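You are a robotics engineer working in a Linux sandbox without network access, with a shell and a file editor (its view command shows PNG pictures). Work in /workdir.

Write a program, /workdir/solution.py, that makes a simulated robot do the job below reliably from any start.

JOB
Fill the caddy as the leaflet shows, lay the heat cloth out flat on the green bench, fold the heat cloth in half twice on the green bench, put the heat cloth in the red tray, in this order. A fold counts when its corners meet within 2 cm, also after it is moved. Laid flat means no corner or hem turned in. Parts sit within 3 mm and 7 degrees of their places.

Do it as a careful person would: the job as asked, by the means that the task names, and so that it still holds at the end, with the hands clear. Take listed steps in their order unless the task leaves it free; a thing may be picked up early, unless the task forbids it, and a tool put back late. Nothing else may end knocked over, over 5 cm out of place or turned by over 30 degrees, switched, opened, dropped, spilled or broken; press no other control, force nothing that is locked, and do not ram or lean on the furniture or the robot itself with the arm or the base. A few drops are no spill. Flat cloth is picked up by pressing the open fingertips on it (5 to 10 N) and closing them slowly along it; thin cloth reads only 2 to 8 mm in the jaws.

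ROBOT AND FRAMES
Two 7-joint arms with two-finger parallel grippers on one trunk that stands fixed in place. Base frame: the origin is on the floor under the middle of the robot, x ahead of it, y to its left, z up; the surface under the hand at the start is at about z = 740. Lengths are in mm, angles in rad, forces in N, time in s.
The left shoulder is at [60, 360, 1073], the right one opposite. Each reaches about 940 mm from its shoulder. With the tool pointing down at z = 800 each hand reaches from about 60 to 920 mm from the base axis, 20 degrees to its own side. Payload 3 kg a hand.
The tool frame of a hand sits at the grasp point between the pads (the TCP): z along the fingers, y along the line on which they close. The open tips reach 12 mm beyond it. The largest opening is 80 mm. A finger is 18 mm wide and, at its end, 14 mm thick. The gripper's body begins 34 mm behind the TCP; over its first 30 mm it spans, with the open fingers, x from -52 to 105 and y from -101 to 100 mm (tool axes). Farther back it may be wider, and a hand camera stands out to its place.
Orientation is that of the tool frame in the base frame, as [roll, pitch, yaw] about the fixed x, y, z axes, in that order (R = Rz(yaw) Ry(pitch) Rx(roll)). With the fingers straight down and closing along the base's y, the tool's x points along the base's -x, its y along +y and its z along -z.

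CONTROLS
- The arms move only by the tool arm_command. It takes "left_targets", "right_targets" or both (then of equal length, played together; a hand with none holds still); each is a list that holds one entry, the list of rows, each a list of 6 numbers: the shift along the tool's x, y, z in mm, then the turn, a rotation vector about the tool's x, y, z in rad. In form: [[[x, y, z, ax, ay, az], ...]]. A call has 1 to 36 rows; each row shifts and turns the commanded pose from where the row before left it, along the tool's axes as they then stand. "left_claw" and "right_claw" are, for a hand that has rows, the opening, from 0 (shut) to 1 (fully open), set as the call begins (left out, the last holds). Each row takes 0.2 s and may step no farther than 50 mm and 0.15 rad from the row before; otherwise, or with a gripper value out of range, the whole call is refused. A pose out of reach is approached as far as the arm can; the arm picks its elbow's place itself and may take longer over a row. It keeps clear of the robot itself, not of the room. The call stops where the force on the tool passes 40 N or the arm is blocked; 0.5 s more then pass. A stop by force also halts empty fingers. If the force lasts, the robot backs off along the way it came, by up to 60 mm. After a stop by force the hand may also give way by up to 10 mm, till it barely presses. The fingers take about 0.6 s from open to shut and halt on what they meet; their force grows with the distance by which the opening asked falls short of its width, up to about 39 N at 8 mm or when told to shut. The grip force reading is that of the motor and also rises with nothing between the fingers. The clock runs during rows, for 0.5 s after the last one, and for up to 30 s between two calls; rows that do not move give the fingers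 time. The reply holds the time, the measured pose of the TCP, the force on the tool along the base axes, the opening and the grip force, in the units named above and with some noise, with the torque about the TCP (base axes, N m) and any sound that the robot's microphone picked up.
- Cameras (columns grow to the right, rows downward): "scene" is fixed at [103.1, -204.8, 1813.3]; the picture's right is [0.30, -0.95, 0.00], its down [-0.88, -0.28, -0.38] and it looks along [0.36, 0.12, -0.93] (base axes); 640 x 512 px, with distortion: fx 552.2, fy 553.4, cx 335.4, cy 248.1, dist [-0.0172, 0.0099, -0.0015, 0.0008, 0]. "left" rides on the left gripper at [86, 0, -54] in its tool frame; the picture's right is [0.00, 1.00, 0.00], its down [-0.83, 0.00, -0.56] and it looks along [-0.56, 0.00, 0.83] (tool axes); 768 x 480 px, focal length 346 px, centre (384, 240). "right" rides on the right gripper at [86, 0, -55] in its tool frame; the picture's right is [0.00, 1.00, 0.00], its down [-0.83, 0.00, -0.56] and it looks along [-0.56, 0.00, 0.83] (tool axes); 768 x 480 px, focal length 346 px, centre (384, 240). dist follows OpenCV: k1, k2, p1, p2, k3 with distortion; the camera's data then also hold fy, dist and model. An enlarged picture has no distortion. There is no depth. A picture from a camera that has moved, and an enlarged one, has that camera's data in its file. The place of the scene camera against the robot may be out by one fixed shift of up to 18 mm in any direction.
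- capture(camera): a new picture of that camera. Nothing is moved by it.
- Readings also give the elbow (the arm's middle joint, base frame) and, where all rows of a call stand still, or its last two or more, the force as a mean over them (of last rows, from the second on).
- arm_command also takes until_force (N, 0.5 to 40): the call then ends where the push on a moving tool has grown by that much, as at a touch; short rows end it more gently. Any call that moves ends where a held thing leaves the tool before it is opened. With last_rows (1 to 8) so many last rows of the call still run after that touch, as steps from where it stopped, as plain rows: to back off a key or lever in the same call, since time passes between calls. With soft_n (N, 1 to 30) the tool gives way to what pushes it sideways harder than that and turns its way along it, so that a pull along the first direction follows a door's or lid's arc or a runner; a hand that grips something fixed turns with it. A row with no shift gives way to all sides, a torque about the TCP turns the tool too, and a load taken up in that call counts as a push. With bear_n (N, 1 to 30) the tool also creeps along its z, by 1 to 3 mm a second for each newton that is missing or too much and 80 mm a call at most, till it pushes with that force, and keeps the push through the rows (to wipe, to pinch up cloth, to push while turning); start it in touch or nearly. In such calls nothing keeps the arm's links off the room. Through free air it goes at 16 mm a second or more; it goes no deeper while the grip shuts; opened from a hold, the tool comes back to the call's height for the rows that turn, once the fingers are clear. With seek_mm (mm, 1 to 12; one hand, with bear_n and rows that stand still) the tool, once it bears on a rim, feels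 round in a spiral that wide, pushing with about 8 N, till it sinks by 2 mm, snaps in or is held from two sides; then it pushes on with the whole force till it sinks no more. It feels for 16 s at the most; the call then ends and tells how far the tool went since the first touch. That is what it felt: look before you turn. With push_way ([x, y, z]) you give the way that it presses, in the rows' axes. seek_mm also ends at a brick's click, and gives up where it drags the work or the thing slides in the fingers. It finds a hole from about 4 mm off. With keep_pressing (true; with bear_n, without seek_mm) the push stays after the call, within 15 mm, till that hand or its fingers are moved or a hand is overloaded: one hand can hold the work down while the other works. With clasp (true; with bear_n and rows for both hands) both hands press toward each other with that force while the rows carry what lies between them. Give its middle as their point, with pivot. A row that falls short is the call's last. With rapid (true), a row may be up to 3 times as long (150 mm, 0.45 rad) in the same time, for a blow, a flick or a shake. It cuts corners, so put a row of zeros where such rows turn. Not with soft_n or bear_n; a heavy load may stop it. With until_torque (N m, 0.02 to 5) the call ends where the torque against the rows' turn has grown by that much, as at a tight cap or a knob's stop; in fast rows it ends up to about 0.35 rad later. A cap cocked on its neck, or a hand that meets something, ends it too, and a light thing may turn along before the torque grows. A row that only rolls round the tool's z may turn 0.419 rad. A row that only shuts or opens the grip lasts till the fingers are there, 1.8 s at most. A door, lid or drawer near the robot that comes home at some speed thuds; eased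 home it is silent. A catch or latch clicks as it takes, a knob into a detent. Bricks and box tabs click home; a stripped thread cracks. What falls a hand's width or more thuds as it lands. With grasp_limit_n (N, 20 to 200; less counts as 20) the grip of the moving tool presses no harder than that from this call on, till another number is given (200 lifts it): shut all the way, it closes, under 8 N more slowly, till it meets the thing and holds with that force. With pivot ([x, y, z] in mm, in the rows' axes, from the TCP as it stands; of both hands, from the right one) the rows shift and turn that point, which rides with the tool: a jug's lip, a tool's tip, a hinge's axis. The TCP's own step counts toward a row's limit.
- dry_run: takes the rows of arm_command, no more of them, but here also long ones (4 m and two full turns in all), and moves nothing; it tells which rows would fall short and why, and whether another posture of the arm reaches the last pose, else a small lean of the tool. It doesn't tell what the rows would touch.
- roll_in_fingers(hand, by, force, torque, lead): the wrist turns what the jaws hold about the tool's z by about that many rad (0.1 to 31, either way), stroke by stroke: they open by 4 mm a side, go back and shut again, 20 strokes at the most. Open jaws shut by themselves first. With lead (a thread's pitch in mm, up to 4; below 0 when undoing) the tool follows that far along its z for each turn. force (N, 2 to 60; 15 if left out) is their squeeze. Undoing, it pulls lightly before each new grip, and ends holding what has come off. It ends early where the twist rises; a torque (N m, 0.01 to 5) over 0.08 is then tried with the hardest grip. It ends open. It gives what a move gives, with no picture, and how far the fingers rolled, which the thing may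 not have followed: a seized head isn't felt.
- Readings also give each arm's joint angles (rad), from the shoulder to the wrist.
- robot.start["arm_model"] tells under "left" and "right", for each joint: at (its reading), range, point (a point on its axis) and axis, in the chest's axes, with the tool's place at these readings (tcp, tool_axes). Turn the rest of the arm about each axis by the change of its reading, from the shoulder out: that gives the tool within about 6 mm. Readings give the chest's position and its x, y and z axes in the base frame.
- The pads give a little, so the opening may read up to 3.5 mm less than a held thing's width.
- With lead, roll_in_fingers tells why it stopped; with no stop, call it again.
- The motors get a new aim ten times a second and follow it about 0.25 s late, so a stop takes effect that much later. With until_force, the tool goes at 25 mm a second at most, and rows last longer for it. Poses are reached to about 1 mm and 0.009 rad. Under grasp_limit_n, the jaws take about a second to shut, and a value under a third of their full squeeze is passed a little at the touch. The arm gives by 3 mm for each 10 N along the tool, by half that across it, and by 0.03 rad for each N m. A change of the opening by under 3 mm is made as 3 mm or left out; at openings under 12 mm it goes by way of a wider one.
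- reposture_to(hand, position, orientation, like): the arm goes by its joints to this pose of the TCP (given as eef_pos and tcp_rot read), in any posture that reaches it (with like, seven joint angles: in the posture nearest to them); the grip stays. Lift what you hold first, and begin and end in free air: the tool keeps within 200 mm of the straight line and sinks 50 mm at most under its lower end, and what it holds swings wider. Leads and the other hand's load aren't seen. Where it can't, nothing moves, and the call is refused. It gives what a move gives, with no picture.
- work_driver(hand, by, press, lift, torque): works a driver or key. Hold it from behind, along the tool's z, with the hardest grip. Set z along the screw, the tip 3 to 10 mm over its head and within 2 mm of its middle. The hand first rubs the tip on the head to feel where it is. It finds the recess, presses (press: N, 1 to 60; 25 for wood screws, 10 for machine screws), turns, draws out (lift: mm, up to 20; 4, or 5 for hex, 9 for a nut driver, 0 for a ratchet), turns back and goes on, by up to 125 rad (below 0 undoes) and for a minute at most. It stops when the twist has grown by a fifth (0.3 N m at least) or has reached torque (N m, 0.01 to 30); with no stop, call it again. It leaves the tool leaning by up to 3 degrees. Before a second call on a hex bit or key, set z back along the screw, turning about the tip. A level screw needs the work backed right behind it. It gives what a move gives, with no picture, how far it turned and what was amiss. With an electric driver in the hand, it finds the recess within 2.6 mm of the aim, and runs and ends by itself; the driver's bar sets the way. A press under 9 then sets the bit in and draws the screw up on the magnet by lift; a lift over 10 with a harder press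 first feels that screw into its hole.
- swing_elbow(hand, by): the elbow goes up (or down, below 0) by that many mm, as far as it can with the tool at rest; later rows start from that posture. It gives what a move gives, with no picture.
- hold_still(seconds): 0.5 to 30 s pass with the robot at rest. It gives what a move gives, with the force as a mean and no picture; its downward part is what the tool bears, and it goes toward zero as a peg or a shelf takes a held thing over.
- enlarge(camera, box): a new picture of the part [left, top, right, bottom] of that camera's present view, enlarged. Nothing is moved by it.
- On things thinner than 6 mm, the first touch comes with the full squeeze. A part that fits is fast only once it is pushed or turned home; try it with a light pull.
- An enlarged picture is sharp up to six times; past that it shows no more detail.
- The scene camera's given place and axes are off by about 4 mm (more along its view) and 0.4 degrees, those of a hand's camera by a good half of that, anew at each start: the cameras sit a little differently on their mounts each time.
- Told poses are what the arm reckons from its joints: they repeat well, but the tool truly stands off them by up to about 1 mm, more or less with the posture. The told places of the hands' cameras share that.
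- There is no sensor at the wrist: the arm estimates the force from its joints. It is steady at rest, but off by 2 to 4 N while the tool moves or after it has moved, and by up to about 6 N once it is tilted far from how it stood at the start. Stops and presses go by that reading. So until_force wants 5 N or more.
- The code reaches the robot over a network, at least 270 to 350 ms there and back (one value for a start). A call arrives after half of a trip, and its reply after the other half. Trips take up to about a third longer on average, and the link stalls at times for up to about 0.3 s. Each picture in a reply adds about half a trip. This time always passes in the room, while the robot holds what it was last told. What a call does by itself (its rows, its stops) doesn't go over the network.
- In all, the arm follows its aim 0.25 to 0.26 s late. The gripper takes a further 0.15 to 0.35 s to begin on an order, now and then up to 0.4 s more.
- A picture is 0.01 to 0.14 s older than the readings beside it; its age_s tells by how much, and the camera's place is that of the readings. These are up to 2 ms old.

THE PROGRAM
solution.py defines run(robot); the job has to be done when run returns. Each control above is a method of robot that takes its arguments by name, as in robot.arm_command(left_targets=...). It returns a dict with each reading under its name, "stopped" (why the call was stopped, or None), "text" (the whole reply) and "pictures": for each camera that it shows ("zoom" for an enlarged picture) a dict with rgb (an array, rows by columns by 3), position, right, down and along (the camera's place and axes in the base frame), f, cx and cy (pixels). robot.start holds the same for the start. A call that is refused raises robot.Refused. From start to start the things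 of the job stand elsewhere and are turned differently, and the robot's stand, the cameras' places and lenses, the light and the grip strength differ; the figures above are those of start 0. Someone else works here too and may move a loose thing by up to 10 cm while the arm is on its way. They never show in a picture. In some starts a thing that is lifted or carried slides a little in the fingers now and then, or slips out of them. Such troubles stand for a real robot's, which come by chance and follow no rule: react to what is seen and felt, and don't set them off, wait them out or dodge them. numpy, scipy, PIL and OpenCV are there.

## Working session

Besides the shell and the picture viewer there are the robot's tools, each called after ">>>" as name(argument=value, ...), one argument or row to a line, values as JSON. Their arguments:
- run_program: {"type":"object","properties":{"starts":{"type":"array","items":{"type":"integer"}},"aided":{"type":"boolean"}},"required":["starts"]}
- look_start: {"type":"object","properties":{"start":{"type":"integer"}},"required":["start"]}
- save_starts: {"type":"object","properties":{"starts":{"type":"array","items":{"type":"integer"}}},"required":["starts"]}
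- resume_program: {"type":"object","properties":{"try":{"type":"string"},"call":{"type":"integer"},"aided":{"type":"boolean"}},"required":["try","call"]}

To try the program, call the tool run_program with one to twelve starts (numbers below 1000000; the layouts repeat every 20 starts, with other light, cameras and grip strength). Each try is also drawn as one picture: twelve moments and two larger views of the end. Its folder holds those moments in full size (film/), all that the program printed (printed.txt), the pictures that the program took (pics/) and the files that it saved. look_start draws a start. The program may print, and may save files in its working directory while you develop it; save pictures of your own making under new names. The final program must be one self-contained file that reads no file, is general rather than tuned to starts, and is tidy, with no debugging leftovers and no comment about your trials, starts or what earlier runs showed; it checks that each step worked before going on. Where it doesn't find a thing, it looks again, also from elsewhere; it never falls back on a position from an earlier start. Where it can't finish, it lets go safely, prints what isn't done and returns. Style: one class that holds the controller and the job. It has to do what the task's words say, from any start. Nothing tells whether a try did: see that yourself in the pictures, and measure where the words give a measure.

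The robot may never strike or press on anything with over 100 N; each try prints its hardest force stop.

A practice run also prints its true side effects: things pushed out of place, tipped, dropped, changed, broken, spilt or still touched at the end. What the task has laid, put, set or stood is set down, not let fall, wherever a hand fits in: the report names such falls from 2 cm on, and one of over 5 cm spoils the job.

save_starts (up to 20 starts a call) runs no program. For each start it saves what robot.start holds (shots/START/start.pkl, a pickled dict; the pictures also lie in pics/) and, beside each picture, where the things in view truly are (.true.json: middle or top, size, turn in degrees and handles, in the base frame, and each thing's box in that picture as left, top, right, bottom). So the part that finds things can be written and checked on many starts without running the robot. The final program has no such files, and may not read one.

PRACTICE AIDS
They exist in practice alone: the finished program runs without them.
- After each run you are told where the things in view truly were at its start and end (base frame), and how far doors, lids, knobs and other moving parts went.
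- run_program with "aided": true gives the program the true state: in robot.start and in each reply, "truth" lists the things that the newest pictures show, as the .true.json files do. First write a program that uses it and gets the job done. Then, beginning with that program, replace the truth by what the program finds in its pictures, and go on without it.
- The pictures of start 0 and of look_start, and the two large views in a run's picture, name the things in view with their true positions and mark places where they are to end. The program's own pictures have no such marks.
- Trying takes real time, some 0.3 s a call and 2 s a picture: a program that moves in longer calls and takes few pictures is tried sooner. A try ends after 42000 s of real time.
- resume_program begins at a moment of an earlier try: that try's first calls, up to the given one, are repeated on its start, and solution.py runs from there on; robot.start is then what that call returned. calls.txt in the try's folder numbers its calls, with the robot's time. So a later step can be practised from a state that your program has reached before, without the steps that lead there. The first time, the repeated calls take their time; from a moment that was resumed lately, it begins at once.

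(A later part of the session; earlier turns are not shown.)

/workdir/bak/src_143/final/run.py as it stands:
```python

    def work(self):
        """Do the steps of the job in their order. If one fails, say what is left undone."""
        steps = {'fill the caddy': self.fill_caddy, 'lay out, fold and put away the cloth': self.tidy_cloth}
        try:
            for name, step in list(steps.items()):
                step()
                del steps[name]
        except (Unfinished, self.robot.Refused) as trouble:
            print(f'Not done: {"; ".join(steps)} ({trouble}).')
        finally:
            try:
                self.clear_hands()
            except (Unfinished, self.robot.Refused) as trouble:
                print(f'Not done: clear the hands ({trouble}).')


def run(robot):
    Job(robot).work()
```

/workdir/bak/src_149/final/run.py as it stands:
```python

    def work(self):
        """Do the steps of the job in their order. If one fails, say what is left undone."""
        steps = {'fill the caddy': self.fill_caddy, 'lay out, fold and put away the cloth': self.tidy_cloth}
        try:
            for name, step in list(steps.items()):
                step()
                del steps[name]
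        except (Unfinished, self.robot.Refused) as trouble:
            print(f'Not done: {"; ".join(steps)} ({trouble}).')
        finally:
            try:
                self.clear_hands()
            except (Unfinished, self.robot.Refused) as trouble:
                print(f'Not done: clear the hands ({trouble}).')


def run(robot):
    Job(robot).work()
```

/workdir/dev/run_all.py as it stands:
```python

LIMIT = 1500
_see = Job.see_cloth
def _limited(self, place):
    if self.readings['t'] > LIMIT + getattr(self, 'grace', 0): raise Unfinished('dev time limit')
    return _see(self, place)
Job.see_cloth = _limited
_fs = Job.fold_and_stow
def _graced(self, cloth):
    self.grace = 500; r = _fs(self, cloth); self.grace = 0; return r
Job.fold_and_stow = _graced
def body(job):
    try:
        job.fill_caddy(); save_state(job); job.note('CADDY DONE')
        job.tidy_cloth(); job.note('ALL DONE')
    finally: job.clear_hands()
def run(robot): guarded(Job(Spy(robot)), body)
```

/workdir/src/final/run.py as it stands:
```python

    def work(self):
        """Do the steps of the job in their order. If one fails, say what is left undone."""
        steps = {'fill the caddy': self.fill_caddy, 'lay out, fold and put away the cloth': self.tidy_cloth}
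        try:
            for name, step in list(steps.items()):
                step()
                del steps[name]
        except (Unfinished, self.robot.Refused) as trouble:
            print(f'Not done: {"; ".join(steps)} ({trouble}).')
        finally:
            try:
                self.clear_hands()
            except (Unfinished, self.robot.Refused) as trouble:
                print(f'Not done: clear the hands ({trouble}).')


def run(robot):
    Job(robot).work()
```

View /workdir/v/m.png

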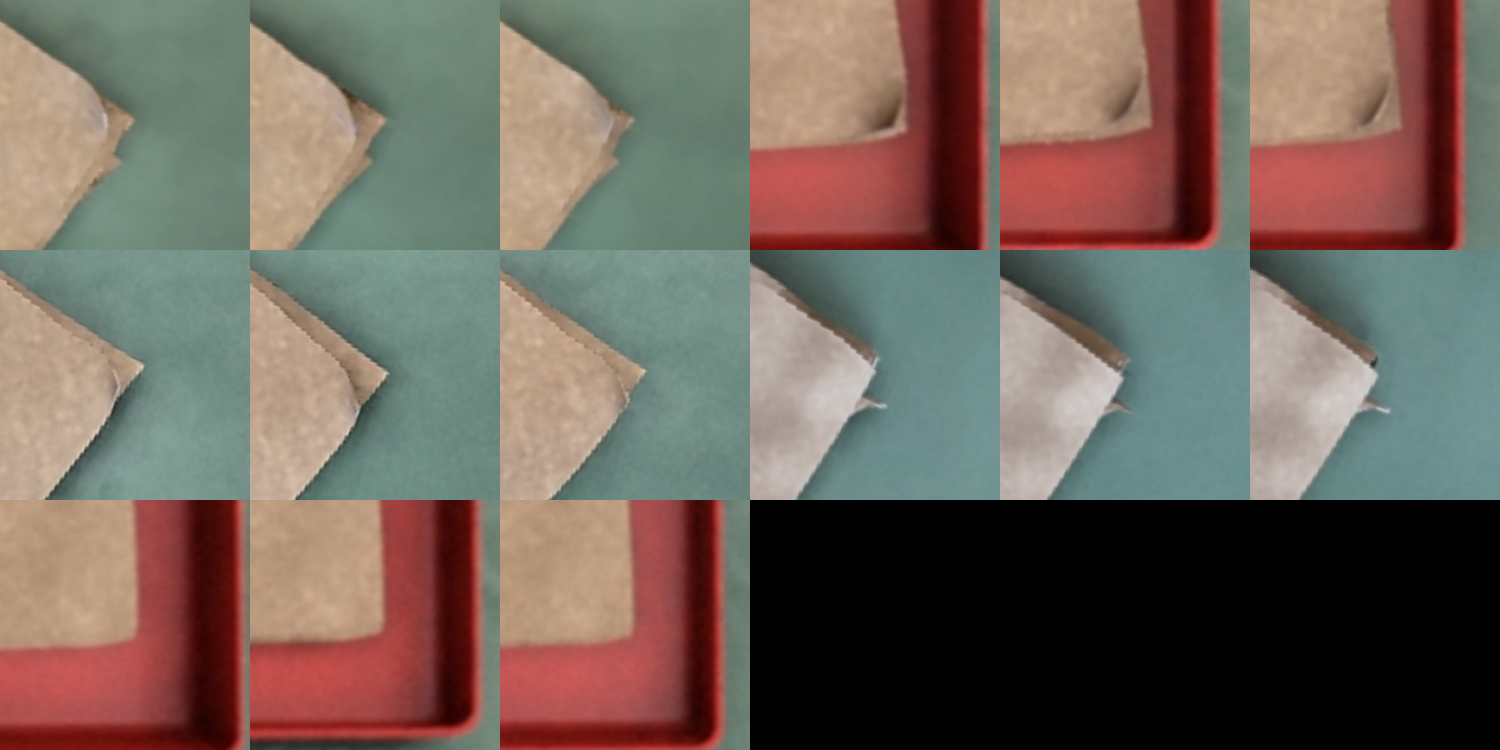

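```bash
cd /workdir; ls; wc -l src/*.py final/run.py dev/hooks.py dev/run_all.py; cat build.sh; tail -5 /tmp/vm.log
```

```text
__pycache__
bak
build.sh
data
dev
pics
runs
shots
solution.py
src
start0
v
   501 src/10_vision.py
   166 src/20_hand.py
   234 src/30_cloth_vision.py
   387 src/35_cloth_plans.py
   182 src/40_control.py
   327 src/50_caddy.py
   290 src/60_cloth.py
   216 src/70_fold.py
   112 dev/hooks.py
    17 dev/run_all.py
  2432 total
#!/bin/bash
# build.sh [dev-run-file]
cd /workdir
if [ -n "$1" ]; then cat src/*.py dev/hooks.py dev/$1.py > solution.py
else cat src/*.py src/final/run.py | grep -vE '^\s*(self\.(note|show|stack|report)\(|save_state\(|cloth\.views = )' | sed 's/for attempt in range/for _ in range/' > solution.py; fi
python -m py_compile solution.py && wc -l solution.py
 0  0      0 3456796  2480 379244    0    0     0   332   55   51  0  0 98  0  1  0 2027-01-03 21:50:56
 0  0      0 3456796  2476 379284    0    0     0    11   56   54  0  0 98  0  1  0 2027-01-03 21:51:16
 0  0      0 3575264  2472 369996    0    0    17     1   49   42  1  0 98  0  1  0 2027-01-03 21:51:36
 0  0      0 3575264  2472 369996    0    0     0     6   41   34  0  0 99  0  1  0 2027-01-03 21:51:56
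 0  0      0 3419160  2196 484800    0    0  7037    56  237  213  3  1 93  0  3  0 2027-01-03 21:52:16wc: final/run.py: No such file or directory
```

```bash
cd /workdir; cat src/70_fold.py
```

```text
    # ------------------------------------------------------------ folding the cloth

    def lead(self, paths, step, rest):
        """Lead the held cloth along paths. False if it was lost or the way was barred.

        A light grip may be reported as lost while the cloth is still between the fingers; then the move goes on.
        """
        for _ in range(20):
            rows = self.steps(paths, step)
            if not all(map(self.has_cloth, paths)):
                break
            if self.move(paths, step=step, rest=rest):
                return True
            stop = re.search(r'row (\d+).*left the tool', self.readings['stopped'] or '')
            if not stop:
                break
            paths = dict(zip(paths, rows[min(int(stop[1]), len(rows) - 1):].swapaxes(0, 1)))
        return False

    def lay_folded(self, paths, legs):
        """Lead the held cloth along paths, in legs of (poses, step, rest). False if it was lost or the way was barred."""
        first = 0
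        for count, step, rest in legs:
            if not self.lead({hand: path[first:first + count] for hand, path in paths.items()}, step, rest):
                self.put_cloth_down()
                return False
            first += count
        return True

    def halve(self, cloth):
        """Make the first fold: lift the cloth by its middle line and lay the hanging halves down together.

        Gives the pose at which it was laid, which points at the crease. None if it failed.
        """
        hands = list(SHOULDERS)
        plan = self.approach(halving_plans(find_middles(cloth)[0], self.free_room, self.obstacles()))
        self.show(cloth, plan, 'HALVE')
        if plan is None:
            self.relay(cloth, find_holds(cloth))
            return None
        self.note('halve to', plan.place, self.mark('inner', plan.below))
        if len(self.pinch(plan.poses, dict.fromkeys(hands, 4))) < 2:
            self.undo_pinch(plan.poses, 45)
            self.rise(hands)
            self.move(plan.back)
            return None
        if not self.lay_folded(plan.paths, ((1, 15, 0), (2, 25, 4), (2, 35, 0), (2, 18, 0))):
            return None
        self.grip(hands, 30, rows=2)
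        self.move({hand: path[7] for hand, path in plan.paths.items()}, step=5)
        self.grip(hands, 0, rows=2)
        self.move({hand: path[8:] for hand, path in plan.paths.items()}, step=3)
        self.note('ironed', self.truth(), [self.width(h) for h in hands])
        self.release(hands, 14)
        return plan.place

    def quarter(self, cloth, crease):
        """Make the second fold, with one hand at the first crease, where a pinch takes both layers.

        The grip is light, so that the layers can settle on each other.
        It ends beside the tray's own place and points at it. Gives the plan, or None if it failed.
        """
        hands, (middle, inward) = ['right'], side_toward(cloth, crease)
        tracks = drawing_tracks(self.bench, self.tray_home, self.room_at)
        plan = self.approach(islice(quartering_plans(middle, inward, tracks, self.obstacles()), 60))
        self.show(cloth, plan, 'QUARTER')
        if plan is None:
            return None
        self.note('quarter to', plan.place, plan.poses['right'], plan.lay[0], self.mark('lower', plan.poses['right'][3] - plan.lay[-1][3] + plan.place[2], plan))
        for nearer, force in ((0, 7), (4, 9), (7, 7)):
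            poses = {'right': plan.poses['right'] - np.r_[inward * nearer, 0, 0, 0, 0]}
            if self.pinch(poses, {'right': 10}, force) and 2.8 < self.width('right') < 6.5:
                break
            self.undo_pinch(poses, 42)
        else:
            self.rise(hands)
            return None
        for opening, rows in ((12, 2), (None, 4), (4.4, 4), (None, 5)):
            self.grip(hands, opening, rows=rows)
        self.note('soft', self.width('right'), self.readings['right_finger_force'])
        if not self.lay_folded(plan.paths, ((2, 16, 0), (1, 25, 6), (len(plan.lay) - 13, 12, 2), (12, 15, 0), (5, 4, 3))):
            return None
        self.stack(0)
        self.release(hands, 18)
        self.note('quartered', self.truth())
        return plan

    def see_corner(self, place, way, hand):
        """How ragged a loose corner of the folded cloth is, from straight above."""
        view = self.look_from(place, 1230, 34, LOOKING[hand], at(place, BENCH), 105, hand)
        for thing in self.things():
            hide(view, thing)
        self.note('ragged', self.nv, place.round(), round(bearing(way)), raggedness(view, place, way))
        return raggedness(view, place, way)

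    def see_folded(self, place, layers, most, stroke=True):
        """The cloth that lies at a pose in so many layers, or None if a loose corner is more ragged than the most.

        Loose corners that stand up are first stroked down.
        """
        cloth = self.see_cloth(place[:2])
        self.report(cloth, 2 * CLOTH / layers, place[2])
        if not is_oblong(cloth, 2 * CLOTH / layers):
            return None
        corners = loose_corners(cloth, place[2])
        curls = [(tip, way) for tip, way in corners if stroke and height_near(cloth, tip - way * 14, 14, 85) > 9]
        for tip, way in curls:
            self.rub(cloth, stroking(Record(place=tip - way * 8, way=way, lack=12)) + (0, 0, layers - 1), way)
        if curls:
            return self.see_folded(place, layers, most, False)
        return cloth if all(self.see_corner(tip, way, self.viewer(place[:2])) < most for tip, way in corners) else None

    def stow(self, cloth, angle, twist):
        """Take the folded cloth by the fin at its closed corner, and draw it over the rim into the tray.

        First the tray is brought back, as far as it leaves room for the fingers.
        Gives the pose at which the cloth should then lie, which points at the closed corner.
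        """
        corners = fit_quadrangle(cloth.outline)
        corner, outward = corners[(corners @ heading(angle)).argmax()], -side_toward(cloth, angle + twist)[1]
        angle = bearing(outward) - twist
        foot = corner - heading(angle - twist) * 19 - outward * 14
        self.note('fin', foot, 'corner', corner, 'angle', angle)
        self.slide_tray(np.clip(self.tray_home[1] + 128 - min(corner[1], foot[1] + 46 * outward[1]), 0, 52))
        plan = self.approach(stowing_plans(foot, outward, angle, self.tray))
        self.show(cloth, plan, 'STOW')
        if plan is None:
            return np.append(cloth.centre, angle)
        pose, path = plan.poses['right'], plan.paths['right']
        if self.move({'right': pose + (0, 0, 25, 0, 0, 0)}, step=20) and self.move({'right': pose}, step=5, rest=2):
            for opening, back in ((24, 5), (13, 10)):
                self.move({'right': pose - np.r_[outward * back, 0, 0, 0, 0]}, step=3, opening=opening, rest=1)
            self.move({'right': plan.grip}, step=3, rest=1)
            self.shut(['right'])
            self.note('fin held', self.width('right'), self.truth())
        if self.has_cloth('right') and self.width('right') > 2.8:
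            if self.move({'right': path[:-1]}, step=16) and self.has_cloth('right'):
                self.move({'right': path[-1]}, step=6, rest=1)
        self.note('drawn', self.width('right'), self.truth(), path[-1])
        end = self.pose('right')
        angle += end[3] - plan.grip[3]
        self.release(['right'], 18)
        return np.append(end[:2] - heading(angle) * 95, angle)

    def slide_tray(self, aside):
        """Push the tray with the open fingers, till it stands so far to the right of its own place.

        They push its left wall, or, for a short way back, its right one from outside.
        """
        for _ in range(3):
            shift = turned(self.tray_home[:2] - (0, aside) - self.tray[:2], -self.tray[2])[1]
            if abs(shift) < 9:
                return
            way, wall = np.sign(shift), -113 if shift > 0 and self.tray[1] > self.tray_home[1] - 65 else 113
            start, end, clear = (tool_pose(placed((0, wall - 11 * way + y), self.tray), BENCH + 26, self.tray[2] + 90)
                                 for y in (-14 * way, shift, shift - 8 * way))
            self.park('left')
            self.reach('right', raised(start, 830), 950, 70)
            if self.move({'right': start}, step=5, until_force=10):
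                self.move({'right': [end, clear]}, step=8)
            self.rise(['right'])
            self.see_tray()
            self.note('tray', self.tray, self.tray_home, aside)

    def make_room(self):
        """Slide the tray aside for a while, and choose where to spread the cloth."""
        self.slide_tray(90)
        self.square = work_square(self.free_room, self.obstacles())
        self.note('square', self.square, self.tray)

    def fold_and_stow(self, cloth):
        """Fold the flat cloth twice and put it in the tray. False as soon as a step has gone wrong."""
        place = self.halve(cloth)
        if place is None:
            return False
        cloth = self.see_folded(place, 2, 26, stroke=False)
        plan = cloth and self.quarter(cloth, place[2])
        if plan:
            place = plan.place
            for moves in range(3):
                cloth = self.see_folded(place, 4, 24 if moves else 22, stroke=not moves)
                if cloth is None:
                    break
                if np.abs(turned(cloth.outline - self.tray[:2], -self.tray[2])).max() < 118:
                    return True
                if moves < 2:
                    place = self.stow(cloth, place[2], plan.twist)
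        self.unfold(place, 20 if plan else 50)
        return False

    def tidy_cloth(self):
        """Spread the cloth, fold it twice and put it in the tray. After a mishap, spread it anew."""
        self.see_tray()
        for hand in SHOULDERS:
            self.align_camera(hand)
        self.see_tray()
        self.tray_home = self.tray
        self.make_room()
        for attempt in range(8):
            self.note('ATTEMPT', attempt)
            cloth = self.spread_cloth()
            save_state(self)
            if self.fold_and_stow(cloth):
                return
        raise Unfinished('the cloth is not folded and in the tray')

    def clear_hands(self):
        """Set down whatever is still held, bring the tray back to its place, and take the hands away."""
        if self.square is not None:
            self.put_cloth_down()
            self.slide_tray(0)
        elif self.held and self.holds(self.held):
            self.set_down(self.held, self.pose('left')[4])
        for hand in SHOULDERS:
            self.park(hand)
```

```bash
cd /workdir; cat src/60_cloth.py; cat src/40_control.py; cat src/final/run.py
```

```text
    # ------------------------------------------------------------ handling the cloth

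    def free_room(self, cells):
        """How far places are from the things on the bench and from its edge."""
        return np.minimum(self.room_at(cells), -gap(self.bench, cells))

    def spot_cloth(self):
        """The rough place of the cloth, from wide views."""
        cells = grid((150, -700), (1000, 700), 5)
        views = [self.look_from(place, 1230) for place in ((520, 150), (520, -80))]
        for view, thing in product(views, self.things()):
            hide(view, thing)
        mask = largest(heap(views, cells) & (gap(self.bench, cells) < -10))
        return cells[mask].mean(0) if mask.any() else self.tray[:2]

    def see_tray(self):
        """Measure the tray's place again, with the right camera; at first also that end of the bench."""
        views = [self.look_from(self.tray[:2] + shift, 1230, hand='right') for shift in ((30, 250), (30, 0))]
        if self.tray_home is None:
            self.cameras['right'].cast = views[0].cast = views[1].cast = colour_cast(views)
            self.bench = box((0, 0, 0), (self.bench[:, 0].min(), find_bench(views)[:, 1].min()), self.bench.max(0))
        self.tray = find_tray(views, self.bench)

    def align_camera(self, hand):
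        """Correct the place of a hand's camera, by looking down at the bench both ways round."""
        place = (SHOULDERS[hand][:2] + (420, 0)) * (1, 0.45)
        yaw = bearing(place - SHOULDERS[hand][:2])
        views = [self.look_from(place, 1230, 34, yaw + turn, hand=hand) for turn in (90, -90)]
        shift = mounting_shift(views, grid(place - 300, place + 300, 1.5))
        self.note('aligned', hand, shift)
        self.cameras[hand].error[:2] += shift

    def viewer(self, place):
        """The hand whose camera looks best at a place."""
        return 'left' if norm(place - self.tray[:2]) > 170 else 'right'

    def see_cloth(self, place):
        """The cloth from three places above it. Follows it if it is not where it was expected."""
        for _ in range(4):
            hand = self.viewer(place)
            yaw = LOOKING[hand]
            views = [self.look_from(place + turned(offset, yaw), 1230, pitch, yaw, at(place, BENCH), 255, hand)
                     for *offset, pitch in ((150, -115, 46), (150, 115, 46), (20, 0, 34))]
            for view, thing in product(views, self.things()):
                hide(view, thing)
            cells = grid(place - 260, place + 260, 1.25)
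            cloth = find_cloth(views, cells, gap(self.bench, cells) < -3)
            self.note('cloth', cloth and (cloth.centre, cloth.share))
            if cloth is None:
                place = self.spot_cloth()
                continue
            cloth.views = views
            middle = (cloth.outline.min(0) + cloth.outline.max(0)) / 2
            if norm(middle - place) < 20 or norm(cloth.outline - place).max() < 250:
                break
            place = middle
        if cloth is None:
            raise Unfinished('the cloth was not found')
        return cloth

    def has_cloth(self, hand):
        return 0.9 < self.width(hand) < 13

    def approach(self, plans):
        """Bring the open hands over the pinches of the first plan that the arms can follow.

        Gives that plan, with the hands' way back.
        """
        for hand in SHOULDERS:
            self.park(hand)
        for plan in plans:
            paths = {hand: self.way(hand, self.pose(hand), raised(pose, 880), 960) for hand, pose in plan.poses.items()}
            rows, onward = self.steps(paths, 40), getattr(plan, 'paths', plan.poses)
            if hands_apart(rows) and self.can_follow(
                    {hand: np.vstack([paths[hand], pose, onward[hand]]) for hand, pose in plan.poses.items()}):
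                plan.back = dict(zip(paths, self.steps(paths, 48)[::-1].swapaxes(0, 1)))
                if self.move(paths, opening={hand: pinch.opening for hand, pinch in plan.pinches.items()}, rest=1):
                    return plan
                for hand in SHOULDERS:
                    self.park(hand)
        return None

    def touch(self, poses, heights):
        """Lower hands over the cloth's heights to their poses on the bench, the last bit slowly."""
        def above(rises):
            return {hand: [pose + (0, 0, rise, 0, 0, 0) for rise in rises(hand)] for hand, pose in poses.items()}

        if not self.move(above(lambda hand: [8 + heights[hand]]), step=15):
            return False
        self.move(above(lambda hand: [4, 2.8, 1.8, 0.8, 0, -0.6, -1.2]), step=4, until_force=25)
        return True

    def pinch(self, poses, heights, force=7):
        """Raise a ridge of cloth between the pressed fingertips, ease off and shut them on it.

        Gives the hands that then hold it.
        """
        if not self.touch(poses, heights):
            return []
        self.grip(poses, None, rows=3, bear_n=force)
        pressed = {hand: self.pose(hand) for hand in poses}
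        self.grip(poses, np.clip(0.42 * min(map(self.width, poses)), 14, 20), rows=2, bear_n=force)
        rise = 2.0 if self.readings['stopped'] else 2 + 0.3 * force  # a stop takes the give out of the arms
        self.move({hand: pose + (0, 0, rise, 0, 0, 0) for hand, pose in pressed.items()}, step=4, rest=2)
        self.shut(poses)
        return [hand for hand in poses if self.has_cloth(hand)]

    def shut(self, hands):
        """Shut the fingers. Those that halt with little force get a new start."""
        for last in (False, False, True):
            self.grip(hands, 0, rows=2)
            self.note('pinch', [(h, self.pose(h)[2].round(1), self.width(h), self.readings[h + '_finger_force']) for h in hands])
            hands = [hand for hand in hands if self.readings[hand + '_finger_force'] < 9]
            if last or not hands:
                break
            self.grip(hands, 13, rows=2)

    def undo_pinch(self, poses, opening):
        """Open the fingers and lift them a little. A ridge that they held is drawn flat again."""
        holding = {hand: pose for hand, pose in poses.items() if self.has_cloth(hand)}
        if holding:
            self.grip(holding, 14, rows=2)
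            self.touch(holding, dict.fromkeys(holding, 0))
            self.grip(holding, None, rows=3, bear_n=7)
            self.grip(holding, opening, rows=2, bear_n=7)
        self.move({hand: self.pose(hand) + (0, 0, 20, 0, 0, 0) for hand in poses}, step=6)
        self.grip(poses, opening, rows=3)

    def release(self, hands, opening=36):
        """Let go of the cloth and rise from it slowly."""
        self.grip(hands, opening, rows=2)
        self.rise(hands)

    def rise(self, hands):
        self.move({hand: [self.pose(hand) + (0, 0, 15, 0, 0, 0)] for hand in hands}, step=5)
        self.move({hand: [raised(self.pose(hand), 900)] for hand in hands}, step=22)

    def lift_cloth(self, paths):
        """Lift the cloth along the paths, slowly at first. False if it was lost or the way was barred."""
        return (self.move({hand: path[0] for hand, path in paths.items()}, step=22)
                and self.move({hand: path[1:] for hand, path in paths.items()}, rest=1)
                and all(map(self.has_cloth, paths)))

    def lay_with_both(self, way, flip):
        """Stretch the cloth that hangs from both hands, and lay it on the work square along a way (1 or -1)."""
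        def swing(place, height, span):
            return swinging_paths(self.poses(), [(*place, height, turn, span)])

        middle, turn = self.square[:2], self.square[2]
        loose = self.move(swing(middle, HANG, CLOTH - 2 * INSET + 8), step=2.5, until_force=6)
        span = station_of(self.poses())[4] - (0 if loose else 12)
        self.note('taut', span, [(self.width(h), self.force(h)) for h in SHOULDERS])
        if not all(map(self.has_cloth, SHOULDERS)):
            return
        hem = across(heading(turn)) * np.linspace(-CLOTH / 2, CLOTH / 2, 11)[:, None]
        for side, reach, aside in product((way, -way), range(125 if flip else 147, 0, -12), (0, -20)):
            ahead = heading(turn) * side
            end = placed((reach * side, aside), self.square)
            run = next((run for run in range(380, 330, -10) if self.room_at(end - ahead * run + hem).min() > 5), 330)
            start = swing(end - ahead * run, HANG - 15, span)
            paths = {hand: laying_path(hand, pose[:2], pose[3], -ahead * run, 1075, self.obstacles(), pose[4] * (span < 260))
                     for hand, pose in facing((*end, 900, turn, span)).items()}
            if all(path is not None for path in paths.values()) and self.can_follow(
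                    {hand: np.vstack([start[hand], path]) for hand, path in paths.items()}):
                self.note('lay', side, reach, run, aside)
                if self.move(start, step=30):
                    self.lay(paths)
                return

    def lay(self, paths):
        """Let the hanging cloth come to rest at the start of the paths, lay it down along them, and let go."""
        if (self.move({hand: path[0] for hand, path in paths.items()}, step=30, rest=3)
                and self.move({hand: path[1:-1] for hand, path in paths.items()})):
            self.move({hand: path[-1] for hand, path in paths.items()}, step=10)
            self.note('laid', [self.width(h) for h in paths])
            self.release(list(paths))

    def lay_with_one(self, hand):
        """Lift the cloth by one point and lay it across the work square. If that fails, let it sink there."""
        self.park(OTHER[hand])
        self.lift_cloth(lifting_paths({hand: self.pose(hand)}, self.square))
        middle, angles = self.square[:2], self.square[2] + np.array([45, -45, 20, -20, 0]) * (1 if hand == 'left' else -1)
        paths = (laying_path(hand, middle + heading(angle) * reach, angle, -400 * heading(angle), 1200, self.obstacles())
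                 for reach in range(190, 0, -30) for angle in angles)
        for path in islice((path for path in paths if path is not None and self.can_follow({hand: path})), 1):
            self.lay({hand: path})
        if self.has_cloth(hand):
            self.note('SINK')
            self.travel(hand, air_pose(hand, middle, BENCH + 50, self.pose(hand)[3]), 1000)
            self.release([hand])

    def put_cloth_down(self):
        """If the cloth is still held, lay it out with one hand."""
        holding = list(filter(self.has_cloth, SHOULDERS))
        if holding:
            self.grip(holding, 0, rows=2)
            self.grip([OTHER[holding[-1]]], 50, rows=2)
            self.lay_with_one(holding[-1])

    def rub(self, cloth, spots, way):
        """Lead shut fingertips along a track over the cloth."""
        plan = self.approach(rubbing_plans(cloth, spots, way, self.obstacles()))
        if plan is None:
            return
        self.show(cloth, plan, 'rub')
        if self.touch(plan.poses, dict.fromkeys(plan.poses, 4)):
            self.move({plan.hand: plan.track}, step=4, until_force=25)
            self.note('rubstop', self.readings['stopped'])
        self.rise(plan.poses)
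        self.move(plan.back)
        self.note('rubbed', self.truth())

    def relay(self, cloth, holds, flip=False):
        """Take the cloth by one or two of its holds and lay it out, turned over if asked.

        Gives the pinches by which it was held, or None if it was left as it lay, since one missed.
        """
        for hold in holds:
            hold.worth *= 0.6 ** sum(norm(hold.place - spot) < 45 for spot in self.avoided)
            hold.vain = cloth.share < 0.7 and any(norm(hold.place - spot) < 55 for spot in self.released)
        plan = self.approach(spreading_plans(cloth, holds, self.square, self.obstacles()))
        if plan is None:
            raise Unfinished('the cloth is out of reach')
        self.show(cloth, plan, ('FLIP ' if flip else '') + ' '.join(f'{p.kind[:2]}{p.worth:.1f}' for h, p in sorted(plan.pinches.items())))
        self.note('kinds', {hand: pinch.kind for hand, pinch in plan.pinches.items()})
        hands = self.pinch(plan.poses, {hand: 0.6 * height_near(cloth, pose[:2], 25) for hand, pose in plan.poses.items()})
        if len(hands) < len(plan.poses) and not (hands and len(self.avoided) > 3):
            self.avoided += [pinch.place for hand, pinch in plan.pinches.items() if hand not in hands]
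            self.undo_pinch(plan.poses, 36)
            self.rise(plan.poses)
            self.move(plan.back)
            return None
        if len(hands) == 2 and self.lift_cloth(plan.paths):
            *middle, _, angle, _ = station_of(plan.poses)
            self.lay_with_both(1 if ((middle - cloth.centre) @ heading(angle) > 0) != flip else -1, flip)
        self.put_cloth_down()
        self.released = [self.pose(hand)[:2] for hand in hands]
        self.avoided = [self.pose(hand)[:2] for hand in hands if plan.pinches[hand].kind == 'hem']
        return plan.pinches

    def unfold(self, place, spread):
        """Open a fold that went wrong and lies at a pose, by the top layer.

        It is taken farthest from the crease, or at most a spread nearer.
        """
        self.make_room()
        cloth = self.see_cloth(place[:2])
        holds = find_holds(cloth, deep=True)
        depths = [hold.place @ heading(place[2]) + 15 * (hold.angle > 125) for hold in holds]
        with suppress(Unfinished):
            self.relay(cloth, [hold for hold, depth in zip(holds, depths) if depth < min(depths) + spread])

    def spread_cloth(self):
        """Lay the cloth out and rub it smooth till it lies flat.

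        It is held by ever better holds, and at last by two corners. Where that opens nothing, two layers may
        have been held, and the next holds are deep. A flaw is pressed and stroked in turn. What stays after that
        is turned in underneath; for that the cloth is laid the other side up.
        """
        def tries(flaw):
            return [old for old in rubbed if norm(flaw.place - old.place) < 30 and flaw.way @ old.way > 0.3
                    and max(flaw.lack, flaw.height) > 0.7 * max(old.lack, old.height)]

        place, rubbed, hung, share, flip = self.spot_cloth(), [], 0, 0, False
        for _ in range(80):
            cloth = self.see_cloth(place)
            place, flaws = cloth.centre, find_flaws(cloth)
            self.note('flaws', is_flat(cloth), [(f.place.round(), round(f.lack), round(f.height), round(f.thickness), 'T' * bool(f.tent), len(tries(f))) for f in flaws])
            lack = max((flaw.lack for flaw in flaws), default=0)
            nearly = cloth.share > 0.8 and lack < 75
            flat = is_flat(cloth) and lack < 13 and all(flaw.height < 25 for flaw in flaws)
            due = [flaw for flaw in flaws if len(tries(flaw)) < (1 if flat or flaw.lack < 5 else 3 if flaw.height > 11 else 2)]
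            if nearly and due and len(rubbed) < 12 and (hung or lack < 20):
                flaw = min(due, key=lambda flaw: len(tries(flaw)))
                flaw.stroked = not tries(flaw)[-1].stroked if tries(flaw) else flip or not flaw.tent
                self.rub(cloth, stroking(flaw) if flaw.stroked else pressing(flaw), flaw.way)
                rubbed.append(flaw)
            elif flat:
                self.show(cloth, None, 'FLAT')
                return cloth
            else:
                flip = nearly and hung > 0 and (hung > 1 or lack < 30 or max(flaws, key=lambda flaw: flaw.lack).height < 12)
                deep = abs(cloth.share - share) < 0.04 and share < 0.7
                pinches = self.relay(cloth, find_holds(cloth, deep), flip)
                if pinches:
                    wide = len(pinches) == 2 and norm(pinches['left'].place - pinches['right'].place) > 265
                    place, rubbed, hung = self.square[:2], [], 1 if flip else hung + (wide and not deep or nearly)
                    share = 0 if deep else cloth.share
        raise Unfinished('the cloth could not be laid flat')


class Unfinished(Exception):
    """A step of the job could not be done."""


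class Job:
    """The controller of both arms, and the job that it does with them."""

    def __init__(self, robot):
        self.robot = robot
        self.readings = robot.hold_still(seconds=0.5)
        self.cameras = {hand: self.camera_on(hand) for hand in SHOULDERS}
        self.parking = {'left': tool_pose((400, 330), 1080, -40), 'right': tool_pose((400, -350), 1080, 20)}
        self.bench = self.leaflet = self.tray = self.tray_home = self.caddy = self.covered = self.square = None
        self.held = None   # the part that was last taken
        self.loose = []    # parts that stand on the bench
        self.seated = []   # parts that stand in the caddy
        self.failures = []  # poses of parts, and of the tool, at which a part could not be taken
        self.avoided = []  # places at which a pinch caught no cloth, or did no good
        self.released = []  # places at which the cloth was last let go

    # ------------------------------------------------------------ moving

    def pose(self, hand):
        """The tool's pose, with its yaw counted on through the turns that the wrist has made."""
        turn = Rotation.from_euler('xyz', self.readings[hand + '_tcp_rot']) * DOWN.inv()
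        pose = np.r_[self.readings[hand + '_eef_pos'], turn.as_euler('ZYX', degrees=True)]
        twist = np.degrees(self.readings[hand + '_joint angles'][6]) * (1 if hand == 'left' else -1)
        rough = bearing(wrist_offset(hand, pose)) + twist
        pose[3] = rough + wrap(pose[3] - rough)
        return pose

    def poses(self):
        return {hand: self.pose(hand) for hand in SHOULDERS}

    def width(self, hand):
        return self.readings[hand + '_gripper_width']

    def force(self, hand):
        return np.array(self.readings[hand + '_wrist_force'])

    def steps(self, paths, step):
        """The hands' common way through their paths, as poses by row and hand. All end together."""
        ways = [np.vstack([self.pose(hand), path]) for hand, path in paths.items()]
        corners = np.stack([np.pad(way, ((max(map(len, ways)) - len(way), 0), (0, 0)), 'edge') for way in ways], 1)
        poses = [corners[0]]
        for start, end in zip(corners, corners[1:]):
            turn = (orientation(start).inv() * orientation(start + (end - start) / 100)).magnitude() * 100
            count = max(norm(end[:, :3] - start[:, :3]).max() / step, turn.max() / 0.14, 0.5)
            poses.extend(np.linspace(start, end, int(np.ceil(count)) + 1)[1:])
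        return np.array(poses)

    def move(self, paths, step=48.0, opening=None, rest=0, **options):
        """Lead each hand through its pose or list of poses. False if stopped or left short."""
        poses = self.steps(paths, step)
        poses = np.concatenate([poses] + [poses[-1:]] * rest)
        for first in range(0, len(poses) - 1, 36):
            command = dict(options)
            for index, hand in enumerate(paths):
                command[hand + '_targets'] = [rows_between(poses[first:first + 37, index])]
                if opening is not None:
                    command[hand + '_claw'] = (opening[hand] if isinstance(opening, dict) else opening) / 80
            self.readings = self.robot.arm_command(**command)
            goals = poses[first:first + 37][-1]
            missed = max(norm(self.pose(hand)[:3] - goal[:3]) for hand, goal in zip(paths, goals))
            if self.readings['stopped'] or missed > 12:
                return False
        return True

    def grip(self, hands, opening, rows=1, **options):
        """Set the opening of hands that stand still, or with None keep it."""
        for hand in hands:
            options[hand + '_targets'] = [[[0.0] * 6] * rows]
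            if opening is not None:
                options[hand + '_claw'] = opening / 80
        self.readings = self.robot.arm_command(**options)

    def can_follow(self, paths):
        """Whether the arms can go along these paths from where they are."""
        poses = self.steps(paths, 48.0)
        poses = poses[np.unique(np.linspace(0, len(poses) - 1, 37).astype(int))]
        rows = {hand + '_targets': [rows_between(poses[:, index])] for index, hand in enumerate(paths)}
        try:
            return 'every row is in reach' in self.robot.dry_run(**rows)['text']
        except self.robot.Refused:
            return False

    def way(self, hand, start, goal, height):
        """Poses that lead up to a height at least, across within reach, and down to a goal."""
        def slow_climb(pose, top):  # among the things on the bench the rows are short
            return [raised(pose, level) for level in np.arange(pose[2] + 22, min(top - 10, 930), 22)]

        ends = raised([start, goal], 0)
        ends[:, 2] = np.maximum([start[2], goal[2]], height)
        count = 2 + int(max(norm(ends[1, :3] - ends[0, :3]) / 44, np.abs(ends[1, 3:] - ends[0, 3:]).sum() / 7.8))
        level = within_reach(hand, np.linspace(*ends, count))
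        if self.leaflet is not None and height < LEAFLET_TOP + 40:
            if clearance(level, 60, leaflet_points(self.leaflet)).min() < 15:
                return self.way(hand, start, goal, height + 30)
        return np.vstack(slow_climb(start, ends[0, 2]) + [level] + slow_climb(goal, ends[1, 2])[::-1] + [goal])

    def travel(self, hand, goal, height, opening=None):
        """Go to a pose over the top of things, and come to rest there."""
        return self.move({hand: self.way(hand, self.pose(hand), goal, height)}, opening=opening, rest=1)

    def reach(self, hand, goal, height, opening=None):
        """Travel with an empty hand. Where the arm jams, give it its usual posture, then the other arm too."""
        for jammed in ([], [hand], [OTHER[hand], hand]):
            for arm in jammed:
                self.reset_posture(arm)
            if self.travel(hand, goal, height, opening):
                return
        raise Unfinished(f'the {hand} hand cannot get to {np.round(goal[:3])}')

    def reset_posture(self, hand):
        self.move({hand: within_reach(hand, raised([self.pose(hand)], max(self.pose(hand)[2], 1090)))})
        home = tool_pose(SHOULDERS[hand] + (400, 0, 0), 1120)
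        with suppress(self.robot.Refused):
            self.readings = self.robot.reposture_to(
                hand=hand, position=home[:3].tolist(), orientation=orientation(home).as_euler('xyz').tolist(),
                like=[0.1, 0.0, 0.1, 2.2, 0.0, 1.0, 0.2])

    # ------------------------------------------------------------ looking

    def tool(self, hand):
        return self.pose(hand)[:3], orientation(self.pose(hand))

    def camera_on(self, hand):
        """How a hand's camera sits on its tool."""
        view = make_view(self.robot.capture(camera=hand)['pictures'][hand], self.tool(hand), self.width(hand))
        tcp, turn = self.tool(hand)
        return Record(offset=turn.inv().apply(view.position - tcp), axes=turn.inv().as_matrix() @ view.axes,
                      focal=view.focal, centre=view.centre, size=np.array(view.rgb.shape[1::-1]),
                      error=np.zeros(6), cast=None)

    def look(self, hand, target=None, half=0.0):
        """A view of a hand's camera: all of it, or enlarged to a half width around a target."""
        camera, (tcp, turn) = self.cameras[hand], self.tool(hand)
        if target is None:
            picture = self.robot.capture(camera=hand)['pictures'][hand]
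        else:
            local = (turn.inv().apply(target - tcp) - camera.offset) @ camera.axes
            size = np.minimum(camera.size * half * camera.focal / local[2] / camera.size[1], camera.size / 2)
            middle = np.clip(camera.centre + camera.focal * local[:2] / local[2], size, camera.size - size)
            frame = np.r_[middle - size, middle + size].round().astype(int).tolist()
            picture = self.robot.enlarge(camera=hand, box=frame)['pictures']['zoom']
        view = make_view(picture, (tcp, turn), self.width(hand))
        view.cast = camera.cast
        mount(view, camera.error)
        return view

    def look_from(self, place, height, pitch=34.0, yaw=0.0, target=None, half=0.0, hand='left'):
        """A view with a hand's camera at a place; a pitch of 34 makes it look straight down."""
        if not self.has_cloth(OTHER[hand]):
            self.park(OTHER[hand])
        pose = pose_with(self.cameras[hand].offset, at(place, height), tool_pose(place, 0, yaw, pitch))
        self.reach(hand, within_reach(hand, pose[None])[0], min(pose[2], 1060), opening=80)
        return self.look(hand, target, half)

    def park(self, hand):
        """Take a hand out of the way; first straight away from the other one, if that is near."""
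        pose, away = self.pose(hand), self.pose(hand)[:3] - self.pose(OTHER[hand])[:3]
        if norm(pose[:3] - self.parking[hand][:3]) > 20:
            if norm(away) < 230:
                aside = pose + np.r_[unit(away[:2]) * 100, 0, 0.4 * (OUTWARD[hand] - pose[3]), 0, 0]
                self.travel(hand, raised(aside, max(pose[2], 930)), 930)
            self.reach(hand, self.parking[hand], 1000, opening=80)
            if self.readings[hand + '_elbow'][2] < 1320:
                self.note('swing', hand, self.readings[hand + '_elbow'])
                with suppress(self.robot.Refused):
                    self.readings = self.robot.swing_elbow(hand=hand, by=1400 - self.readings[hand + '_elbow'][2])
                self.note('swung', self.readings[hand + '_elbow'])

    def things(self, but=None):
        """Points on each thing that rises high above the bench."""
        return ([caddy_points(self.caddy), leaflet_points(self.leaflet)]
                + [part_points(part.name, part.pose) for part in self.loose if part is not but]
                + [part_points(part.name, self.hole_pose(part.hole), HOLE_FLOOR) for part in self.seated])

    def obstacles(self, but=None):
        return np.vstack(self.things(but) + [tray_points(self.tray)])

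    def work(self):
        """Do the steps of the job in their order. If one fails, say what is left undone."""
        steps = {'fill the caddy': self.fill_caddy, 'lay out, fold and put away the cloth': self.tidy_cloth}
        try:
            for name, step in list(steps.items()):
                step()
                del steps[name]
        except (Unfinished, self.robot.Refused) as trouble:
            print(f'Not done: {"; ".join(steps)} ({trouble}).')
        finally:
            try:
                self.clear_hands()
            except (Unfinished, self.robot.Refused) as trouble:
                print(f'Not done: clear the hands ({trouble}).')


def run(robot):
    Job(robot).work()
```

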